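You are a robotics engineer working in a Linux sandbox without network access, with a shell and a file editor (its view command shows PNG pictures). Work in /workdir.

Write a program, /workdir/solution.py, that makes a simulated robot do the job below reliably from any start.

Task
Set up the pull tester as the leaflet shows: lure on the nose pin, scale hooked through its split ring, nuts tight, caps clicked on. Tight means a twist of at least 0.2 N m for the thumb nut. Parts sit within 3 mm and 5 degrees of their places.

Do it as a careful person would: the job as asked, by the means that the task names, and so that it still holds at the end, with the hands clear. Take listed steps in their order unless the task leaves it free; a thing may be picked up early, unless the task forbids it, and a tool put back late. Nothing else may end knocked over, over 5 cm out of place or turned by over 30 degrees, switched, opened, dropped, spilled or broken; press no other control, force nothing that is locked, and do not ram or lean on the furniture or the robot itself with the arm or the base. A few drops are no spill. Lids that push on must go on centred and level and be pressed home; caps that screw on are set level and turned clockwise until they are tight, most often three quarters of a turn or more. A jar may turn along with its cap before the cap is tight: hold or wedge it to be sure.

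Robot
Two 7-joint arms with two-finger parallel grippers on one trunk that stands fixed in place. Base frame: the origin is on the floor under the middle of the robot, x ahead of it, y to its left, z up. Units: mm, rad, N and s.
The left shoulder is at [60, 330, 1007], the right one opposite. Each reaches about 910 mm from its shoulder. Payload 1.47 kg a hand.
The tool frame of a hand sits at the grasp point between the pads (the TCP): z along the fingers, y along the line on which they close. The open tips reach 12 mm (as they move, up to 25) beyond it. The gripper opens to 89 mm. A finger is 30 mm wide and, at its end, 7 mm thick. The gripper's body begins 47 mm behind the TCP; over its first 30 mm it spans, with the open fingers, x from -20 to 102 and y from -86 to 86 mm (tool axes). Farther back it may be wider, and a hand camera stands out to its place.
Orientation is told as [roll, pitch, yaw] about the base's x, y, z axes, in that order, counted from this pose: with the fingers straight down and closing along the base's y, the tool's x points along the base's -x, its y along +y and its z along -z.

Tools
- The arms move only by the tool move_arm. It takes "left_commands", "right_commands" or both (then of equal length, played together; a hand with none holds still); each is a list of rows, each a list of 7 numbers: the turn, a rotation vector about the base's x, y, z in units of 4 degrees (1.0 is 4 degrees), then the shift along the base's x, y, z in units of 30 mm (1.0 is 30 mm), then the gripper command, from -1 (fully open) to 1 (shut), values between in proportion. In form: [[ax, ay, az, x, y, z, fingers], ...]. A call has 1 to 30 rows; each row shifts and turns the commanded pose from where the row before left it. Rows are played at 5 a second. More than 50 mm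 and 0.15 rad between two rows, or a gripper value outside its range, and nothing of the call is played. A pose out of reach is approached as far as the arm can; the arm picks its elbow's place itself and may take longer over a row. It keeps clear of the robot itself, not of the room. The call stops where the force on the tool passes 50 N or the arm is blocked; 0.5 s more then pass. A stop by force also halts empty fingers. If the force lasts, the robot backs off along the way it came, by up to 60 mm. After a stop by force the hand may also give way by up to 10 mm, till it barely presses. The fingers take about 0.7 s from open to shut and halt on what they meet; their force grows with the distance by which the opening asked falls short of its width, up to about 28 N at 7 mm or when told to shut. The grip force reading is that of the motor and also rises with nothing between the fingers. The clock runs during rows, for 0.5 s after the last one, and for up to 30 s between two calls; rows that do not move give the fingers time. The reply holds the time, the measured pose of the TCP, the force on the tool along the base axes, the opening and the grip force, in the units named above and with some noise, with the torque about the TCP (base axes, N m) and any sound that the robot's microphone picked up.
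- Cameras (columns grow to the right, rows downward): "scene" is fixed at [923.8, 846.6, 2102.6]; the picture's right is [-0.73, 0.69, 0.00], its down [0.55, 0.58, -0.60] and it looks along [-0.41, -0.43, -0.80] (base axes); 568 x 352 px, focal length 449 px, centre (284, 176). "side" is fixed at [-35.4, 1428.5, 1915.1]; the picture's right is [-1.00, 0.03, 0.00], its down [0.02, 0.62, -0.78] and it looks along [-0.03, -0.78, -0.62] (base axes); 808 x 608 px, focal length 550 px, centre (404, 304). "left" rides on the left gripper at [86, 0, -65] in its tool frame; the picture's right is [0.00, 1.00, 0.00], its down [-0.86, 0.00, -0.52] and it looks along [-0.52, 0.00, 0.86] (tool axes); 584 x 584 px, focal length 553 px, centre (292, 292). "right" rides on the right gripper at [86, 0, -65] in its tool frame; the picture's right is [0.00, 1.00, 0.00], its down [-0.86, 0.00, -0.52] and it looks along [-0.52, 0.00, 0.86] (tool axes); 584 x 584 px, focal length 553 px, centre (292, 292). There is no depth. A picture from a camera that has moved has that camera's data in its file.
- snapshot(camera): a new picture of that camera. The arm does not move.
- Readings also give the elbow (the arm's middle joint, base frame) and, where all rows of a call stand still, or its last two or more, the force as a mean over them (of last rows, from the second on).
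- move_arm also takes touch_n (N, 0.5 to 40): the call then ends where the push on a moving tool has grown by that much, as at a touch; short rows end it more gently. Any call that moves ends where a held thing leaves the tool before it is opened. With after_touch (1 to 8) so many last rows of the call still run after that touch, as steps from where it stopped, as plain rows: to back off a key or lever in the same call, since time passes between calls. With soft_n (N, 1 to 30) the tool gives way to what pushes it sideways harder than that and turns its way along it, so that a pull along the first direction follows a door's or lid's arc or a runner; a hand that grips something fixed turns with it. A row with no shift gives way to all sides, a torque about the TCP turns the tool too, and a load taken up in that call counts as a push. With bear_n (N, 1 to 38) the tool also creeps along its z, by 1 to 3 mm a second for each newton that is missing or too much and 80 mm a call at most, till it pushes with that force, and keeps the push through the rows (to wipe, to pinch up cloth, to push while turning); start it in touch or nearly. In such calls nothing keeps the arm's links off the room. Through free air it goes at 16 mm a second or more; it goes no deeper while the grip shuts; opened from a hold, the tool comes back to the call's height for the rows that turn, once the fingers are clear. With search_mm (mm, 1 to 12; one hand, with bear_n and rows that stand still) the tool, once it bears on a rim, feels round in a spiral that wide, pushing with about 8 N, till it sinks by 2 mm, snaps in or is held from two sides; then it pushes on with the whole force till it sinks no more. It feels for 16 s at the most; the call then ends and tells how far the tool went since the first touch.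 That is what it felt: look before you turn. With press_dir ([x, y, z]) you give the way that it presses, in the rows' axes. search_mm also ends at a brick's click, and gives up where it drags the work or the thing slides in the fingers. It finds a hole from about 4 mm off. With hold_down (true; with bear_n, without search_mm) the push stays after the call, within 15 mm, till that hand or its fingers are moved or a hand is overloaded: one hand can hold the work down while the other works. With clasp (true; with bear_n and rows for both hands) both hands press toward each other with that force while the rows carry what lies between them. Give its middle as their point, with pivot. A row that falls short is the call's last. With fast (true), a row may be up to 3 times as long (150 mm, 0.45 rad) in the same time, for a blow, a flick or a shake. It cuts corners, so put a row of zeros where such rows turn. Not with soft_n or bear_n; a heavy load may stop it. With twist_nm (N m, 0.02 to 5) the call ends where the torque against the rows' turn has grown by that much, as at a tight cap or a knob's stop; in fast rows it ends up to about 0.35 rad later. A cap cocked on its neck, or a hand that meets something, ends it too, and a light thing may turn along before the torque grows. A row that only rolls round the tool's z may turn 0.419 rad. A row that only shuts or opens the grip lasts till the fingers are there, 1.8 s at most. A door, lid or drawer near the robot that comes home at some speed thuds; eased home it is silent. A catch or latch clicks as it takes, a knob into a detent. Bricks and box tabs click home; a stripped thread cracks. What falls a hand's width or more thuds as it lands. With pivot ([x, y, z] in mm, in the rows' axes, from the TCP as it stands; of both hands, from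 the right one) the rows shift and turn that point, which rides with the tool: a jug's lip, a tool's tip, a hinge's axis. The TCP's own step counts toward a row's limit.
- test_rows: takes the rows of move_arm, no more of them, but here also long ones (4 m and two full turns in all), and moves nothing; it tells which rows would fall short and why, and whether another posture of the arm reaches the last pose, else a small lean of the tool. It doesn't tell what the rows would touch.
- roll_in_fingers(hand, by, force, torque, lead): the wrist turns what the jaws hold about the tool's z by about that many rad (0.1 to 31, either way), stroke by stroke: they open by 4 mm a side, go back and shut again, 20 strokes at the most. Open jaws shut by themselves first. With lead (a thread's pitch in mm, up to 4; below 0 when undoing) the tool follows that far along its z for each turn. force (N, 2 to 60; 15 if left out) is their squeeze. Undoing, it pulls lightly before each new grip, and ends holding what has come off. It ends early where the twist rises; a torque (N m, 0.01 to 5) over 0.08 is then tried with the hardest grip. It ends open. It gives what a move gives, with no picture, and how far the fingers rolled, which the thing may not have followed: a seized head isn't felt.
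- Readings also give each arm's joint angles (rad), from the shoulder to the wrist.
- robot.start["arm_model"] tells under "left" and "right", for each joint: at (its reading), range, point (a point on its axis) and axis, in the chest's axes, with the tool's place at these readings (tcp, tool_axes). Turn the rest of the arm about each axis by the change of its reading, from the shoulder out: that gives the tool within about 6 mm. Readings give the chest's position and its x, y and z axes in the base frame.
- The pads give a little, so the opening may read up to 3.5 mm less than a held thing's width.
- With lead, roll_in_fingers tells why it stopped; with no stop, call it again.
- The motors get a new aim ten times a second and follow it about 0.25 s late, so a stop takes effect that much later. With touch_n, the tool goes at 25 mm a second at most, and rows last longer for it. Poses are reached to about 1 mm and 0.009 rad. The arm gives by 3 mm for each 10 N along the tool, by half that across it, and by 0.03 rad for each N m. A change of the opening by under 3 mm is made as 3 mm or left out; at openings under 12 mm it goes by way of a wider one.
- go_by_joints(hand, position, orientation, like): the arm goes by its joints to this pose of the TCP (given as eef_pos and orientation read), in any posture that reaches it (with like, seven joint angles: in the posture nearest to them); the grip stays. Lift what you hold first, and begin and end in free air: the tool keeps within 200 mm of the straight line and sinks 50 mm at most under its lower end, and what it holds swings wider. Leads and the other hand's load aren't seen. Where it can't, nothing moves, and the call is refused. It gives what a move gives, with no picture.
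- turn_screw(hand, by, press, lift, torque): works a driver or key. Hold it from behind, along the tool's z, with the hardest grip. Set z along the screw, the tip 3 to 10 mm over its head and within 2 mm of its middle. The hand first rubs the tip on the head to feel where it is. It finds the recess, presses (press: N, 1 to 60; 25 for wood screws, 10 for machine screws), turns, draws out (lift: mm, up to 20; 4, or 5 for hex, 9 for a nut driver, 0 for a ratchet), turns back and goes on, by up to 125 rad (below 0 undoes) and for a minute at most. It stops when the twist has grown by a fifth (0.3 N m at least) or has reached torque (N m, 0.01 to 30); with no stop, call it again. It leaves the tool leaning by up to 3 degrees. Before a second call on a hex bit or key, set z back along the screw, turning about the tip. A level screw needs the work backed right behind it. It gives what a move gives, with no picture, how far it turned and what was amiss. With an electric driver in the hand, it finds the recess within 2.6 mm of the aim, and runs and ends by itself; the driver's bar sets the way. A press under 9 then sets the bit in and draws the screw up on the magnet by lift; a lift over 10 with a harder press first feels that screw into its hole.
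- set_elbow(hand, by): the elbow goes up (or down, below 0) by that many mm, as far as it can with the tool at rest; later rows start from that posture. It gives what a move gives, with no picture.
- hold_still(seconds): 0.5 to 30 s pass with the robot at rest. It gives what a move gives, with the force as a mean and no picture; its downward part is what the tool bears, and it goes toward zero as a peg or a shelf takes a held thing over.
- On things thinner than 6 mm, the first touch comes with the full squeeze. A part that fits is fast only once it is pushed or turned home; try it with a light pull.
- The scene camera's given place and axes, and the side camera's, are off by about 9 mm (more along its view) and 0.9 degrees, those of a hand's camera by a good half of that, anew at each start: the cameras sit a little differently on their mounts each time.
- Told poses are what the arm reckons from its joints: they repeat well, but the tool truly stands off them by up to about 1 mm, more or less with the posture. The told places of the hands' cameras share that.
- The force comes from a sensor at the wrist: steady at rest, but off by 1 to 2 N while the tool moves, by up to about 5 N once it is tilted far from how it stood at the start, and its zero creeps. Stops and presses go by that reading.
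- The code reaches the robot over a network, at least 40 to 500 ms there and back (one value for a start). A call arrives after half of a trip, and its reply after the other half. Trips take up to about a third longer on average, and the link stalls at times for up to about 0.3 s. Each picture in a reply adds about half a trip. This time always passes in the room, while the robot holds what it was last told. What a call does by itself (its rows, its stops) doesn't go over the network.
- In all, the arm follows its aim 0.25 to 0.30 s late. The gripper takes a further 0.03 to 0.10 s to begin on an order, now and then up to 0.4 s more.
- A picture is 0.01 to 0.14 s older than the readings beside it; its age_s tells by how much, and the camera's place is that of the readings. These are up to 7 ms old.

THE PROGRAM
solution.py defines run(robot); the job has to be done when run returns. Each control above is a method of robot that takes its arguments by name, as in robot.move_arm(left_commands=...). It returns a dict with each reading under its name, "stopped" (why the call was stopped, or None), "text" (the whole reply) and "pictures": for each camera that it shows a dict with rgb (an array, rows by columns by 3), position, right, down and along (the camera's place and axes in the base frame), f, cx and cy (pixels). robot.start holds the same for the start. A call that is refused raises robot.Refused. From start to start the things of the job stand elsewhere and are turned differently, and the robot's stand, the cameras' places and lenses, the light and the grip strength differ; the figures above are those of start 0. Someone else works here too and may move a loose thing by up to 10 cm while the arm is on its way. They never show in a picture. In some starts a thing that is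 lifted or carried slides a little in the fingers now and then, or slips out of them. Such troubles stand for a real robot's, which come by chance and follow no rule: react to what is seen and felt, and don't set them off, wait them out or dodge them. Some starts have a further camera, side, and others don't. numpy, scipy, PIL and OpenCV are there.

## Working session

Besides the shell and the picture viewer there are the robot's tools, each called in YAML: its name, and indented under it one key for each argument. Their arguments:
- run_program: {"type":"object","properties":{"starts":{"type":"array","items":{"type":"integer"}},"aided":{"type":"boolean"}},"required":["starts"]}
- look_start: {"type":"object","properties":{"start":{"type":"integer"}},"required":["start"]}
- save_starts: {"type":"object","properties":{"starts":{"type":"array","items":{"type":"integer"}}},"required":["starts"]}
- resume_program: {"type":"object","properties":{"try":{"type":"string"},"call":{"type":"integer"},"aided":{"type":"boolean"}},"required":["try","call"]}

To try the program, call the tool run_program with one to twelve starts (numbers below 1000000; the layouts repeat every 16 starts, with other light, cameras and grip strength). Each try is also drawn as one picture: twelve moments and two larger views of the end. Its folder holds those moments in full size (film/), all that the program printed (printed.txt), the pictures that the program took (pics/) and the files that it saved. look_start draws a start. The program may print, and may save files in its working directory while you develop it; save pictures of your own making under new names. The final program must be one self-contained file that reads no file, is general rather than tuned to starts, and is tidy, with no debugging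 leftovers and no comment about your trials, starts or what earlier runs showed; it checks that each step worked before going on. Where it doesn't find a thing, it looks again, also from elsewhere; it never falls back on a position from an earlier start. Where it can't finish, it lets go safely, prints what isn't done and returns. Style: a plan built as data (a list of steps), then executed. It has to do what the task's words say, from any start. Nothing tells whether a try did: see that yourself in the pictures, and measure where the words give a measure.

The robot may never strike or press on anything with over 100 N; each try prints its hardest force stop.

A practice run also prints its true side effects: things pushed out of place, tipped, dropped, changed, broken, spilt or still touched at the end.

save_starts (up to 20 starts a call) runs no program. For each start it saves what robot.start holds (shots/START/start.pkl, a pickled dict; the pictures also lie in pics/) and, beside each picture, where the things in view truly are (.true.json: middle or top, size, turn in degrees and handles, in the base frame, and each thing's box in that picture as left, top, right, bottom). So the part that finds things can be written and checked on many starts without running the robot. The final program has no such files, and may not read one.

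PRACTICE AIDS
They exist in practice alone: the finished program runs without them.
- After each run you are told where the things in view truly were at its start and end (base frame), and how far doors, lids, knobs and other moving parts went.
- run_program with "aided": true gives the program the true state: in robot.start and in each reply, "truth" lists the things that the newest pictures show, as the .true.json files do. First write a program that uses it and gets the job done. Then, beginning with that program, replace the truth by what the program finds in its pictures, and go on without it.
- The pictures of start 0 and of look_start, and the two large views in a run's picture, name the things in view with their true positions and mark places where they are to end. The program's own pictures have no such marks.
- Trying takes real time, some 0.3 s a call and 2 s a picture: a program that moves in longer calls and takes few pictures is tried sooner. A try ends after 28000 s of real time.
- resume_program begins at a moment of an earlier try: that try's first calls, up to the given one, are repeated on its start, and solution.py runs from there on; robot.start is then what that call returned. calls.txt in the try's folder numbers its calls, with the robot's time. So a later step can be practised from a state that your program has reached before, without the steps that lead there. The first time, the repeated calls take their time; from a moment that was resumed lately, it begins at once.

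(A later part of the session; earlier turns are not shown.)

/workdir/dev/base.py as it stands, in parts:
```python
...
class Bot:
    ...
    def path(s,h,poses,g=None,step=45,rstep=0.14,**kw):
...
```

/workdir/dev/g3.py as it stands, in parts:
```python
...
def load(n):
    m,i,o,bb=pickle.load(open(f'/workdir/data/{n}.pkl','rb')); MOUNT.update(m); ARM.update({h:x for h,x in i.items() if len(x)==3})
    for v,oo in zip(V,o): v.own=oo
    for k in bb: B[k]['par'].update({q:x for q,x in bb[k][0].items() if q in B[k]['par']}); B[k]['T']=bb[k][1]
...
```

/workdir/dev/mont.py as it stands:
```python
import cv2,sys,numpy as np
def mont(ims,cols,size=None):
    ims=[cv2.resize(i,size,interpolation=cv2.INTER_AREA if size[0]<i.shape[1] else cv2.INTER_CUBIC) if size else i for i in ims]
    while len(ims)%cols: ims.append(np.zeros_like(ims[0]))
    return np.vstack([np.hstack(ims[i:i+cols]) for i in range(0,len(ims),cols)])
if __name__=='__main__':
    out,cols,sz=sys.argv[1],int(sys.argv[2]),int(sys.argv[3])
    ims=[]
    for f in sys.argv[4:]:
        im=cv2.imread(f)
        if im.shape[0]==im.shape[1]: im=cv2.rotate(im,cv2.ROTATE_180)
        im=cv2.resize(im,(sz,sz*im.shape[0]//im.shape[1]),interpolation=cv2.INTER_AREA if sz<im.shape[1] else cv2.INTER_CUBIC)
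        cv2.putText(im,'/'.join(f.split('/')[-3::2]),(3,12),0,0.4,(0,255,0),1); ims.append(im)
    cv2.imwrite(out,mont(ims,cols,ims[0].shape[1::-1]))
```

```bash
cd /workdir; grep -v "^  dt\|^dict\| up \|^back" runs/009_start8/mylog.txt | sed 's/stopped in row/SR/; s/(left hand): //; s/(right hand): //; s/the force on the tool changed by as much as was asked.*/TOUCH/; s/, /,/g' | awk '!/^stroke/ || NR%4==0 || /SR/' | cut -c1-175 | sed -n '12,200p' | awk '!/ press / || NR%2==0'
```

```text
nut grip 87.7 [567.2,338.4,780.5] [-0.002,0.522,2.887] F [-0.1,0.4,0.4] M [-0.04,0.03,-0.02] w 25.6 28.2 
nut hover 96.3 [732.0,150.9,858.7] [0.0,0.524,2.89] F [-0.3,0.2,-0.1] M [0.0,-0.01,-0.01] w 25.6 27.7 
nut touch 98.5 [733.1,151.1,843.9] [0.0,0.522,2.891] F [-0.3,0.4,-0.1] M [-0.03,0.0,-0.02] w 25.6 28.9 SR 5 TOUCH
nut search 107.9 [730.5,151.9,837.6] [0.0,0.553,2.899] F [-2.0,0.3,0.9] M [-0.03,0.0,-0.01] w 24.8 27.5 the left tool went since the first touch: [-3.4,0.9,-5.8] / SR 3 it san
nut touch2 108.9 [731.2,151.9,837.9] [-0.002,0.526,2.888] F [-2.4,1.0,2.8] M [-0.02,-0.02,-0.01] w 24.8 27.3 
first 111.2 [733.2,154.3,838.0] [-0.005,0.522,2.108] F [-3.0,1.0,3.6] M [-0.05,0.0,0.02] w 24.8 17.7 
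stroke2 137.7 [733.3,154.1,835.2] [0.002,0.529,2.11] F [-2.0,-1.1,0.7] M [-0.05,0.03,0.04] w 26.0 21.9 
stroke6 171.9 [732.8,154.6,835.0] [-0.002,0.526,2.103] F [-2.4,0.5,0.1] M [-0.04,-0.01,-0.02] w 26.0 21.0 
stroke10 206.4 [732.8,155.1,834.3] [0.002,0.529,2.108] F [0.2,-2.2,-0.1] M [-0.12,-0.06,0.01] w 26.0 21.2 
stroke14 241.0 [730.0,159.5,835.1] [0.003,0.527,2.105] F [-2.5,-0.3,1.9] M [-0.11,-0.04,-0.01] w 26.0 21.5 
stroke18 275.7 [728.6,161.6,834.9] [0.003,0.532,2.11] F [-2.3,-0.6,0.5] M [-0.13,-0.04,-0.03] w 26.0 21.5 
stroke22 311.7 [728.9,161.6,835.1] [-0.004,0.524,2.098] F [-3.6,2.6,0.1] M [0.04,-0.05,0.04] w 26.0 22.0 
stroke24 329.7 [729.0,159.3,843.2] [-0.007,0.531,2.196] F [-2.6,1.0,1.0] M [-0.02,-0.1,0.04] w 19.2 1.7 SR 11 the held thing left the tool; the commanded pose is now the measu
zero 335.1 [726.6,156.1,845.6] [-0.005,0.532,2.55] F [-4.3,0.7,5.7] M [0.0,-0.03,0.04] w 0.0 21.5 
tight 337.4 [726.9,155.9,845.6] [-0.006,0.527,2.511] F [-4.2,0.4,5.7] M [-0.02,-0.04,0.02] w 0.0 22.3 
tight 339.7 [727.1,156.2,845.8] [-0.007,0.529,2.478] F [-4.9,0.6,6.0] M [-0.03,0.0,0.03] w 0.0 22.3 
tight 342.5 [727.6,156.2,845.9] [-0.007,0.528,2.447] F [-1.0,0.6,0.3] M [-0.05,-0.14,0.02] w 0.0 21.8 
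tight 344.8 [727.9,156.6,845.8] [-0.007,0.529,2.412] F [-1.1,0.4,-0.1] M [-0.05,-0.17,0.04] w 0.0 22.9 
tight 347.1 [727.8,156.4,845.8] [-0.007,0.529,2.379] F [-0.9,0.6,0.0] M [-0.06,-0.14,0.02] w 0.0 22.2 
tight 349.5 [728.5,157.1,846.1] [-0.009,0.529,2.339] F [-1.0,0.5,0.1] M [-0.05,-0.14,0.02] w 0.0 22.1 
tight 351.8 [728.5,157.3,845.8] [-0.009,0.529,2.304] F [-0.9,0.6,0.1] M [-0.05,-0.13,0.03] w 0.0 22.3 
tight 354.1 [728.8,157.6,846.0] [-0.009,0.529,2.269] F [-1.0,0.5,-0.1] M [-0.06,-0.14,0.03] w 0.0 22.6 
tight 356.3 [728.7,157.5,846.1] [-0.009,0.528,2.237] F [-1.0,0.6,0.0] M [-0.06,-0.14,0.03] w 0.0 22.7 
tight 358.6 [729.4,157.9,845.9] [-0.009,0.529,2.202] F [-0.8,0.5,0.0] M [-0.06,-0.11,0.03] w 0.0 22.9 
tight 360.9 [729.3,158.0,845.9] [-0.009,0.527,2.163] F [-0.9,0.6,-0.1] M [-0.08,-0.14,0.03] w 0.0 22.8 
tight 363.2 [729.5,158.1,846.0] [-0.009,0.529,2.127] F [-0.8,0.6,0.0] M [-0.07,-0.12,0.03] w 0.0 22.7 
lever grip 375.8 [658.8,-215.7,776.4] [0.0,-0.004,-1.571] F [-1.1,0.1,0.6] M [-0.01,-0.15,0.01] w 20.0 28.1 
lever hover 382.7 [690.2,-87.0,822.6] [0.0,0.002,-3.142] F [-1.0,0.2,-0.3] M [-0.02,-0.17,0.02] w 20.0 27.7 
lever touch 384.6 [690.5,-86.9,811.8] [-0.002,0.005,-3.141] F [-1.4,0.1,0.5] M [-0.01,-0.22,0.0] w 20.0 28.3 SR 5 TOUCH
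lever search 390.1 [688.7,-87.4,802.5] [-0.009,0.157,-3.136] F [-1.7,0.0,0.3] M [-0.01,-0.17,0.0] w 20.0 27.7 the right tool went since the first touch: [-1.9,-0.6,-9.4] / SR 
lever touch2 391.3 [689.0,-87.1,802.9] [-0.009,0.145,-3.138] F [-1.9,0.2,0.6] M [-0.03,-0.2,0.0] w 20.0 28.1 SR 2 TOUCH
cap grip 402.7 [787.4,-298.3,769.0] [0.0,0.263,3.142] F [-1.1,-0.2,0.0] M [0.01,-0.15,0.02] w 18.8 28.0 
cap hover 410.3 [729.4,-85.9,829.8] [-0.002,0.267,3.142] F [-2.4,0.1,2.8] M [-0.05,-0.17,-0.01] w 18.8 28.3 
cap touch 412.0 [730.4,-86.3,828.5] [-0.004,0.271,3.14] F [-2.2,0.3,2.6] M [-0.04,-0.18,0.0] w 18.8 27.5 SR 3 TOUCH
cap press 415.4 [731.0,-86.2,828.0] [-0.002,0.265,3.14] F [-0.9,-0.4,3.7] M [-0.06,-0.22,0.0] w 18.8 28.5 
cap press 418.5 [731.8,-86.5,826.9] [-0.004,0.267,3.14] F [-1.0,0.1,4.9] M [-0.05,-0.22,0.0] w 18.8 28.0 
cap press 421.6 [731.8,-86.4,826.8] [-0.003,0.265,3.14] F [-2.8,-0.8,7.8] M [-0.06,-0.11,0.01] w 18.8 28.2 
cap press 424.6 [731.8,-86.2,826.8] [-0.005,0.271,3.14] F [-2.2,-0.6,10.7] M [-0.06,-0.16,0.0] w 18.8 27.7 
cap press 427.8 [733.0,-85.9,826.6] [-0.005,0.272,3.14] F [-2.5,-1.0,12.3] M [-0.06,-0.16,0.01] w 18.8 27.7 
cap press 430.8 [733.6,-86.1,826.3] [-0.007,0.276,3.138] F [-1.6,-0.8,13.8] M [-0.05,-0.18,0.02] w 18.8 28.0 
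scale grip 443.2 [730.5,-239.7,789.8] [0.0,0.001,-1.571] F [-1.1,0.2,0.3] M [-0.03,-0.16,0.01] w 28.1 27.7 
REFUSED it found no way there; nothing moved
scale hover 448.3 [703.7,-8.1,845.1] [0.002,0.0,-1.571] F [-1.1,0.0,-1.0] M [0.0,-0.17,0.01] w 28.1 28.3 
scale touch 450.2 [705.1,-8.1,835.9] [0.002,0.001,-1.571] F [-1.1,0.2,-0.8] M [-0.03,-0.15,0.0] w 28.1 28.0 SR 4 TOUCH
scale search 452.8 [703.8,-7.9,828.6] [0.004,-0.019,-1.564] F [-1.3,-0.3,0.2] M [-0.05,-0.15,-0.02] w 28.1 27.8 the right tool went since the first touch: [-1.3,0.0,-5.7] / SR
scale touch2 454.1 [703.8,-8.5,827.6] [0.002,-0.016,-1.567] F [-1.2,0.3,2.2] M [-0.29,-0.14,-0.01] w 28.1 27.7 SR 3 TOUCH
pegcap grip 465.6 [514.3,35.2,775.1] [0.0,0.002,-3.14] F [-0.8,0.3,1.6] M [-0.02,-0.18,0.01] w 18.8 27.6 
pegcap hover 471.5 [705.3,-87.0,843.9] [-0.002,-0.003,3.137] F [-1.2,-0.1,-0.1] M [0.03,-0.18,0.01] w 0.0 21.2 
pegcap touch 473.1 [705.3,-86.5,839.3] [-0.002,-0.003,3.137] F [-1.0,0.2,0.9] M [-0.04,-0.2,0.0] w 0.0 21.2 SR 3 TOUCH
pegcap press 475.0 [705.4,-86.5,839.2] [-0.002,-0.002,3.137] F [-0.8,0.4,2.2] M [-0.06,-0.18,0.0] w 0.0 21.1 
pegcap press 478.0 [705.7,-86.4,838.9] [-0.002,-0.002,3.137] F [-2.0,-0.2,5.5] M [-0.05,-0.14,0.0] w 0.0 22.0 
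pegcap press 481.1 [706.1,-86.6,838.6] [-0.004,0.004,3.137] F [-0.5,0.1,6.8] M [-0.05,-0.16,-0.01] w 0.0 22.6 
pegcap press 484.2 [706.4,-86.3,838.3] [0.002,0.003,-3.14] F [-1.9,-0.4,9.6] M [-0.07,-0.1,0.0] w 0.0 22.7 
pegcap press 487.3 [706.8,-86.3,837.6] [0.002,0.005,-3.14] F [-2.6,-0.6,11.8] M [-0.11,-0.08,-0.01] w 0.0 22.3 
pegcap press 490.4 [707.7,-86.0,836.9] [0.002,0.009,-3.14] F [-0.8,-0.4,13.2] M [-0.08,-0.13,-0.01] w 0.0 21.9 
post grip 503.4 [574.8,39.7,817.0] [0.003,-0.005,-1.564] F [-1.4,0.2,0.6] M [-0.05,-0.18,0.01] w 15.9 27.9 
REFUSED it found no way there; nothing moved
post hover 508.0 [643.9,85.1,866.9] [0.0,0.001,-1.571] F [-1.3,0.3,0.3] M [-0.05,-0.19,0.01] w 15.9 28.0 
post touch 509.5 [644.2,85.7,862.5] [0.0,0.001,-1.572] F [-1.3,0.1,0.1] M [0.0,-0.19,0.0] w 15.9 28.8 
post search 529.7 [642.2,84.5,816.9] [0.01,0.005,-1.571] F [-1.2,-0.1,8.7] M [-0.13,-0.16,0.02] w 15.9 27.8 the right tool went since the first touch: [-2.6,-1.2,-0.1]
post touch2 531.0 [639.2,83.6,819.8] [-0.005,-0.004,-1.562] F [-1.3,0.2,0.1] M [-0.04,-0.18,0.0] w 15.9 27.6 
post grip 543.3 [670.6,-329.0,817.4] [-0.005,0.0,1.711] F [-1.2,0.2,0.5] M [-0.05,-0.18,0.01] w 15.9 28.2 
post hover 553.1 [670.0,27.9,856.7] [0.002,0.001,0.004] F [-1.2,0.1,0.3] M [-0.02,-0.18,0.01] w 15.9 27.8 
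post touch 555.3 [667.7,28.4,839.4] [0.0,0.003,0.004] F [-1.0,0.3,-0.2] M [-0.05,-0.16,0.01] w 15.9 28.3 SR 5 TOUCH
post search 573.2 [667.9,29.1,830.7] [0.005,-0.002,0.0] F [-2.4,0.4,7.7] M [0.07,-0.12,0.02] w 15.9 27.9 the right tool went since the first touch: [-0.3,0.8,-0.8]
post touch2 574.1 [667.9,29.1,830.7] [0.004,-0.004,0.0] F [-3.0,-0.2,10.3] M [-0.02,-0.12,0.02] w 15.9 28.3 
guard grip 586.2 [570.4,-105.4,824.1] [-0.003,0.002,-1.574] F [-1.1,0.0,0.6] M [0.0,-0.15,0.0] w 4.0 25.6 
REFUSED it found no way there; nothing moved
guard hover 591.0 [658.8,48.4,907.5] [0.003,0.002,-1.573] F [-1.0,0.1,0.1] M [-0.02,-0.17,0.0] w 4.0 25.7 
guard touch 592.9 [660.5,51.4,898.2] [0.005,0.003,-1.573] F [-1.1,-0.1,1.2] M [0.0,-0.17,0.01] w 4.0 26.1 SR 4 TOUCH
guard search 610.3 [659.6,53.3,897.6] [0.009,0.0,-1.566] F [-1.1,-0.8,8.8] M [-0.22,-0.15,-0.01] w 4.0 25.3 the right tool went since the first touch: [-0.4,1.8,-0.3]
guard touch2 611.5 [660.1,53.7,897.5] [0.011,0.0,-1.56] F [-0.9,0.2,0.9] M [-0.03,-0.17,-0.01] w 4.0 25.5 SR 3 TOUCH
```

```bash
cd /workdir && python3 - <<'E'
import pickle,sys,cv2,numpy as np
sys.path.insert(0,'dev')
from mont import mont
L=pickle.load(open('runs/009_start8/log.pkl','rb'))
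D={}
for r in L: D.setdefault(r['tag'],r)
print([r['tag'] for r in L])
ims=[(255*(D[t]['pic']['rgb'][::-1,::-1,::-1]/255.)**.7).astype(np.uint8) for t in ('nut','tight','lever','lever2','lever3','cap','scale','scale2','pegcap','post')]
cv2.imwrite('pics/m.png',mont(ims,5,(380,380)))
E
```

```text
['cradle', 'cradle2', 'cradle3', 'lure', 'lure2', 'lure3', 'bridge', 'bridge2', 'bridge3', 'nut', 'nut2', 's0', 's6', 's12', 's18', 's24', 'tight', 'lever', 'lever2', 'lever3', 'cap', 'cap1', 'cap2', 'cap3', 'scale', 'scale2', 'scale3', 'pegcap', 'pegcap1', 'pegcap2', 'pegcap3', 'post', 'post2', 'post3', 'post', 'post2', 'post3', 'guard', 'guard2', 'guard3']
```

View /workdir/pics/m.png

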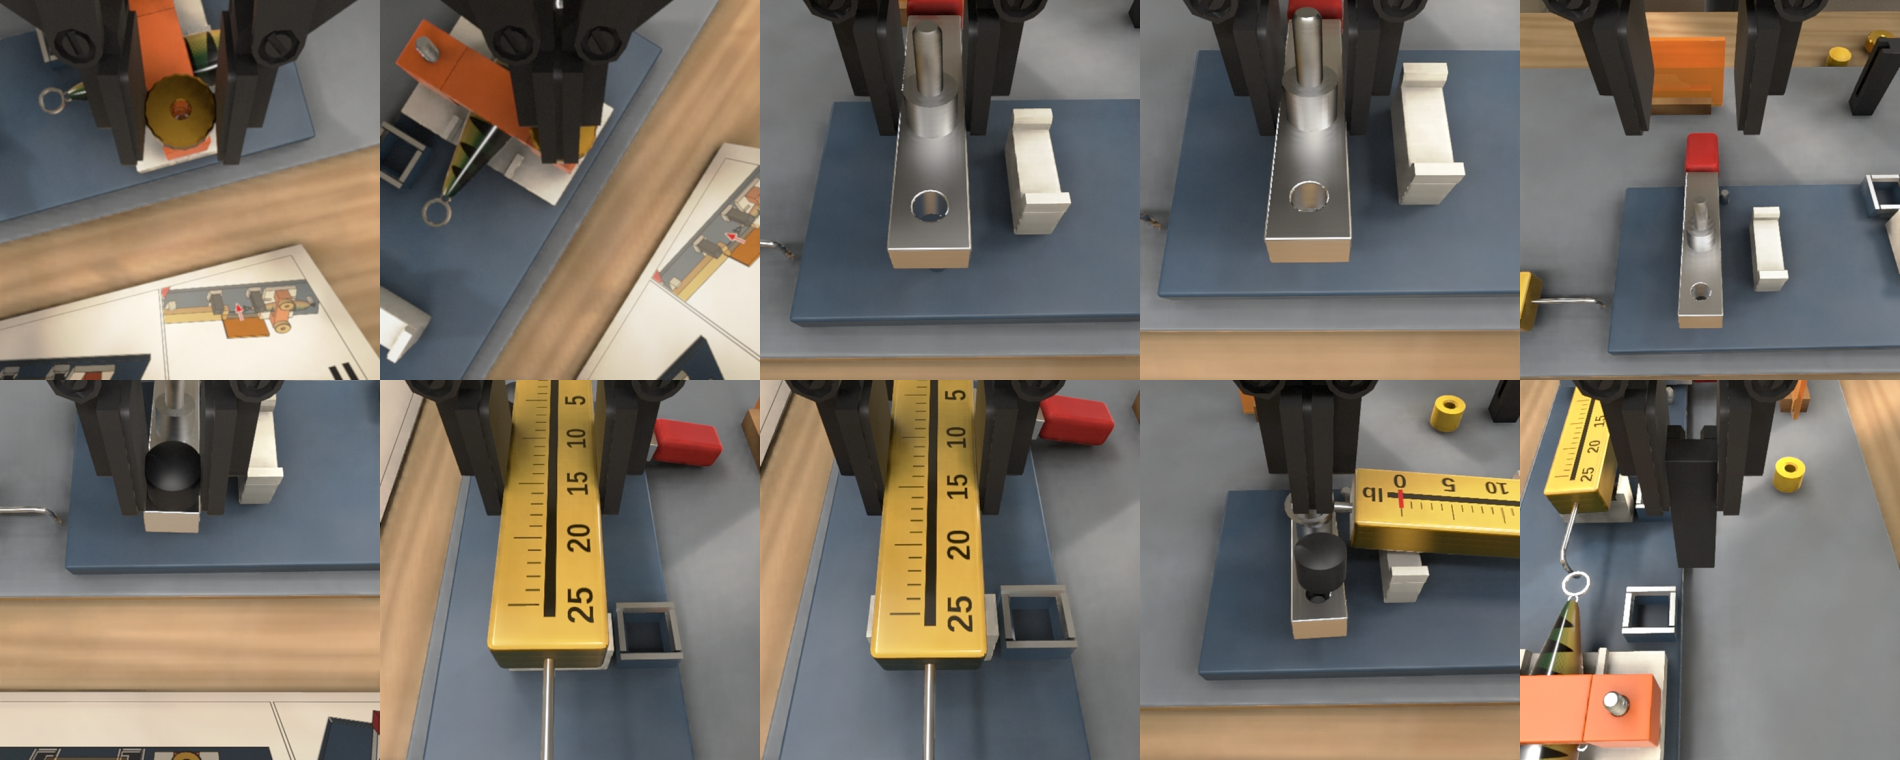

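```bash
cd /workdir && mkdir -p data/sv && for s in 0 1 2 3 4 6 7 9 10; do cp runs/009_start$s/log.pkl data/sv/$s.pkl; done; cp runs/009_start8/log.pkl data/mech8.pkl; cp runs/008_start5/log.pkl data/mech5.pkl; python3 - <<'E'
import pickle,sys,cv2,numpy as np
sys.path.insert(0,'dev')
from mont import mont
ims=[]
for s in (2,9):
    L=pickle.load(open(f'data/sv/{s}.pkl','rb'))
    print([(r['cam'][0]+r['tag'][-5:]) for r in L])
    ims+=[L[i]['pic']['rgb'][...,::-1] for i in (0,2,4,3)]
cv2.imwrite('pics/m.png',mont(ims,4,(480,480)))
E
```

```text
['lurvey', 'lurvey', 'lurvey', 'rurvey', 'rurvey', 'rurvey', 'rbed', 'rbed', 'rbed', 'rbed', 'rt cap', 'rscale', 'r post', 'rlever', 'rguard', 'lbed', 'lbed', 'lbed', 'l post', 'lg cap', 'l lure', 'lradle', 'sscene']
['lurvey', 'lurvey', 'lurvey', 'rurvey', 'rurvey', 'rurvey', 'rbed', 'rbed', 'rbed', 'rbed', 'rscale', 'rlever', 'rg cap', 'rguard', 'lbed', 'lbed', 'lbed', 'lbed', 'l post', 'l post', 'l lure', 'lb nut', 'sscene']
```

View /workdir/pics/m.png

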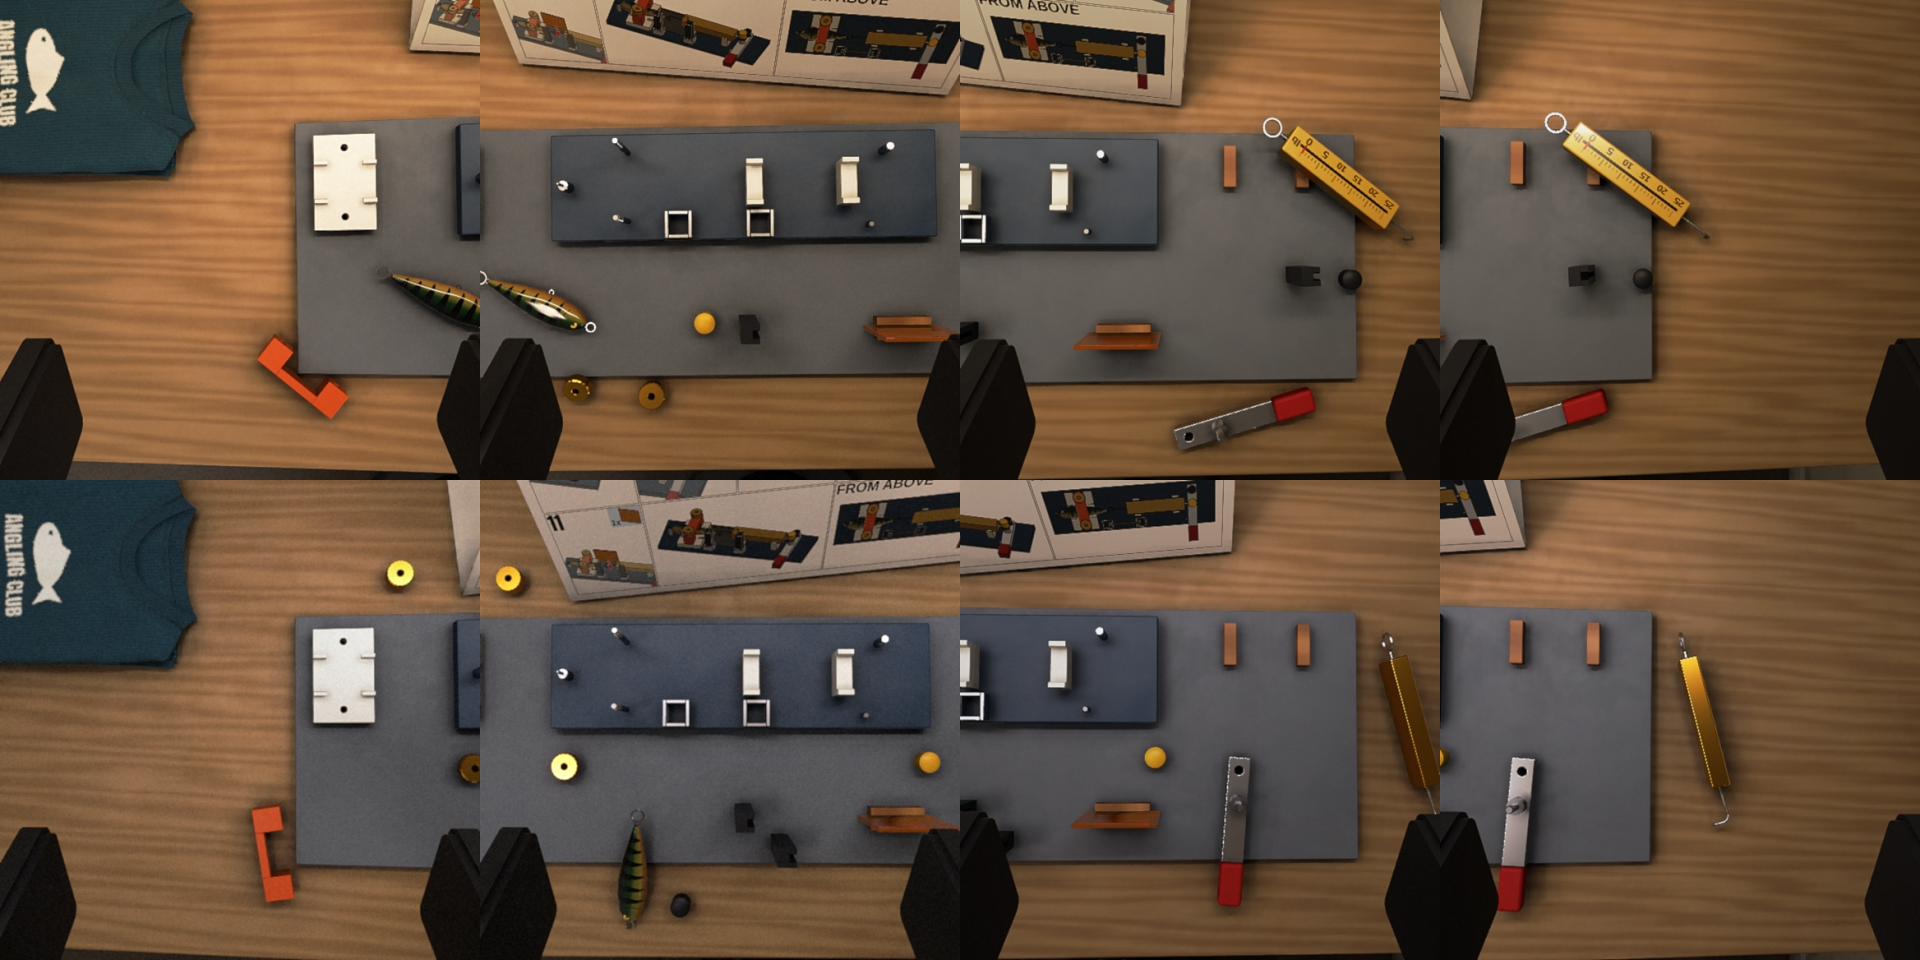

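```bash
cd /workdir && python3 - <<'E'
import pickle,sys,cv2,numpy as np
sys.path.insert(0,'dev')
from mont import mont
seen=set()
for s in (2,9,3):
    L=pickle.load(open(f'data/sv/{s}.pkl','rb'))
    for r in L:
        for t in r['truth'] or []:
            k=(t['name'],s if 'leaf' in t['name'] else 0)
            if k not in seen: seen.add(k); print(t['name'],t['centre'],t['size'],t['yaw'],t['foot_top_z'])
L=pickle.load(open('data/mech8.pkl','rb'))
def crop(r,c,half,z=380):
    im=r['pic']['rgb'][::-1,::-1,::-1]; im=im[max(0,c[1]-half):c[1]+half,max(0,c[0]-half):c[0]+half]
    return cv2.resize((255*(im/255.)**.6).astype(np.uint8),(z,z),interpolation=cv2.INTER_CUBIC)
D={}
for r in L: D.setdefault(r['tag'],[]).append(r)
L5=pickle.load(open('data/mech5.pkl','rb'))
sc=cv2.imread('shots/2/pics/000_side.png')
ims=[crop(D['post3'][1],(292,292),292),crop(D['guard3'][0],(292,292),292),crop(D['pegcap3'][0],(292,200),200),crop(L5[7],(292,150),130),cv2.resize(sc[100:480,60:440],(380,380))]
cv2.imwrite('pics/m.png',mont(ims,5))
E
```

```text
lure cradle [755.0, 375.0, 758.0] [56.0, 88.0, 17.0] -90.0 [750.0, 767.0]
striped pike lure [648.0, 291.0, 759.0] [127.0, 28.0, 18.0] 66.0 [750.0, 768.0]
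clamp bridge [574.0, 417.0, 751.0] [22.0, 86.0, 27.0] -46.0 [740.0, 762.0]
pull lever [538.0, -170.0, 761.0] [22.0, 137.0, 42.0] 16.0 [740.0, 782.0]
brass spring scale [765.0, -260.0, 762.0] [189.0, 28.0, 27.0] 54.0 [738.0, 786.0]
grooved guard post [625.0, 90.0, 780.0] [16.0, 16.0, 60.0] -90.0 [750.0, 810.0]
amber guard [620.0, -55.0, 781.0] [69.0, 4.0, 62.0] -90.0 [750.0, 812.0]
thumb nut [565.0, 254.0, 749.0] [26.0, 25.0, 14.0] 129.0 [736.0, 763.0]
pivot cap [672.0, -271.0, 758.0] [19.0, 19.0, 16.0] -22.0 [750.0, 766.0]
peg cap [627.0, 130.0, 758.0] [19.0, 19.0, 16.0] 131.0 [750.0, 766.0]
pull tester bed [755.0, 93.0, 782.0] [360.0, 100.0, 64.0] -90.0 [750.0, 814.0]
tester board [695.0, 70.0, 751.0] [700.0, 240.0, 22.0] -90.0 [740.0, 762.0]
pull tester leaflet [958.0, 93.0, 873.0] [420.0, 193.0, 265.0] -95.0 [740.0, 1005.0]
pull tester leaflet [900.0, 11.0, 873.0] [420.0, 193.0, 265.0] -84.0 [740.0, 1005.0]
pull tester leaflet [948.0, -49.0, 873.0] [420.0, 193.0, 265.0] -85.0 [740.0, 1005.0]
```

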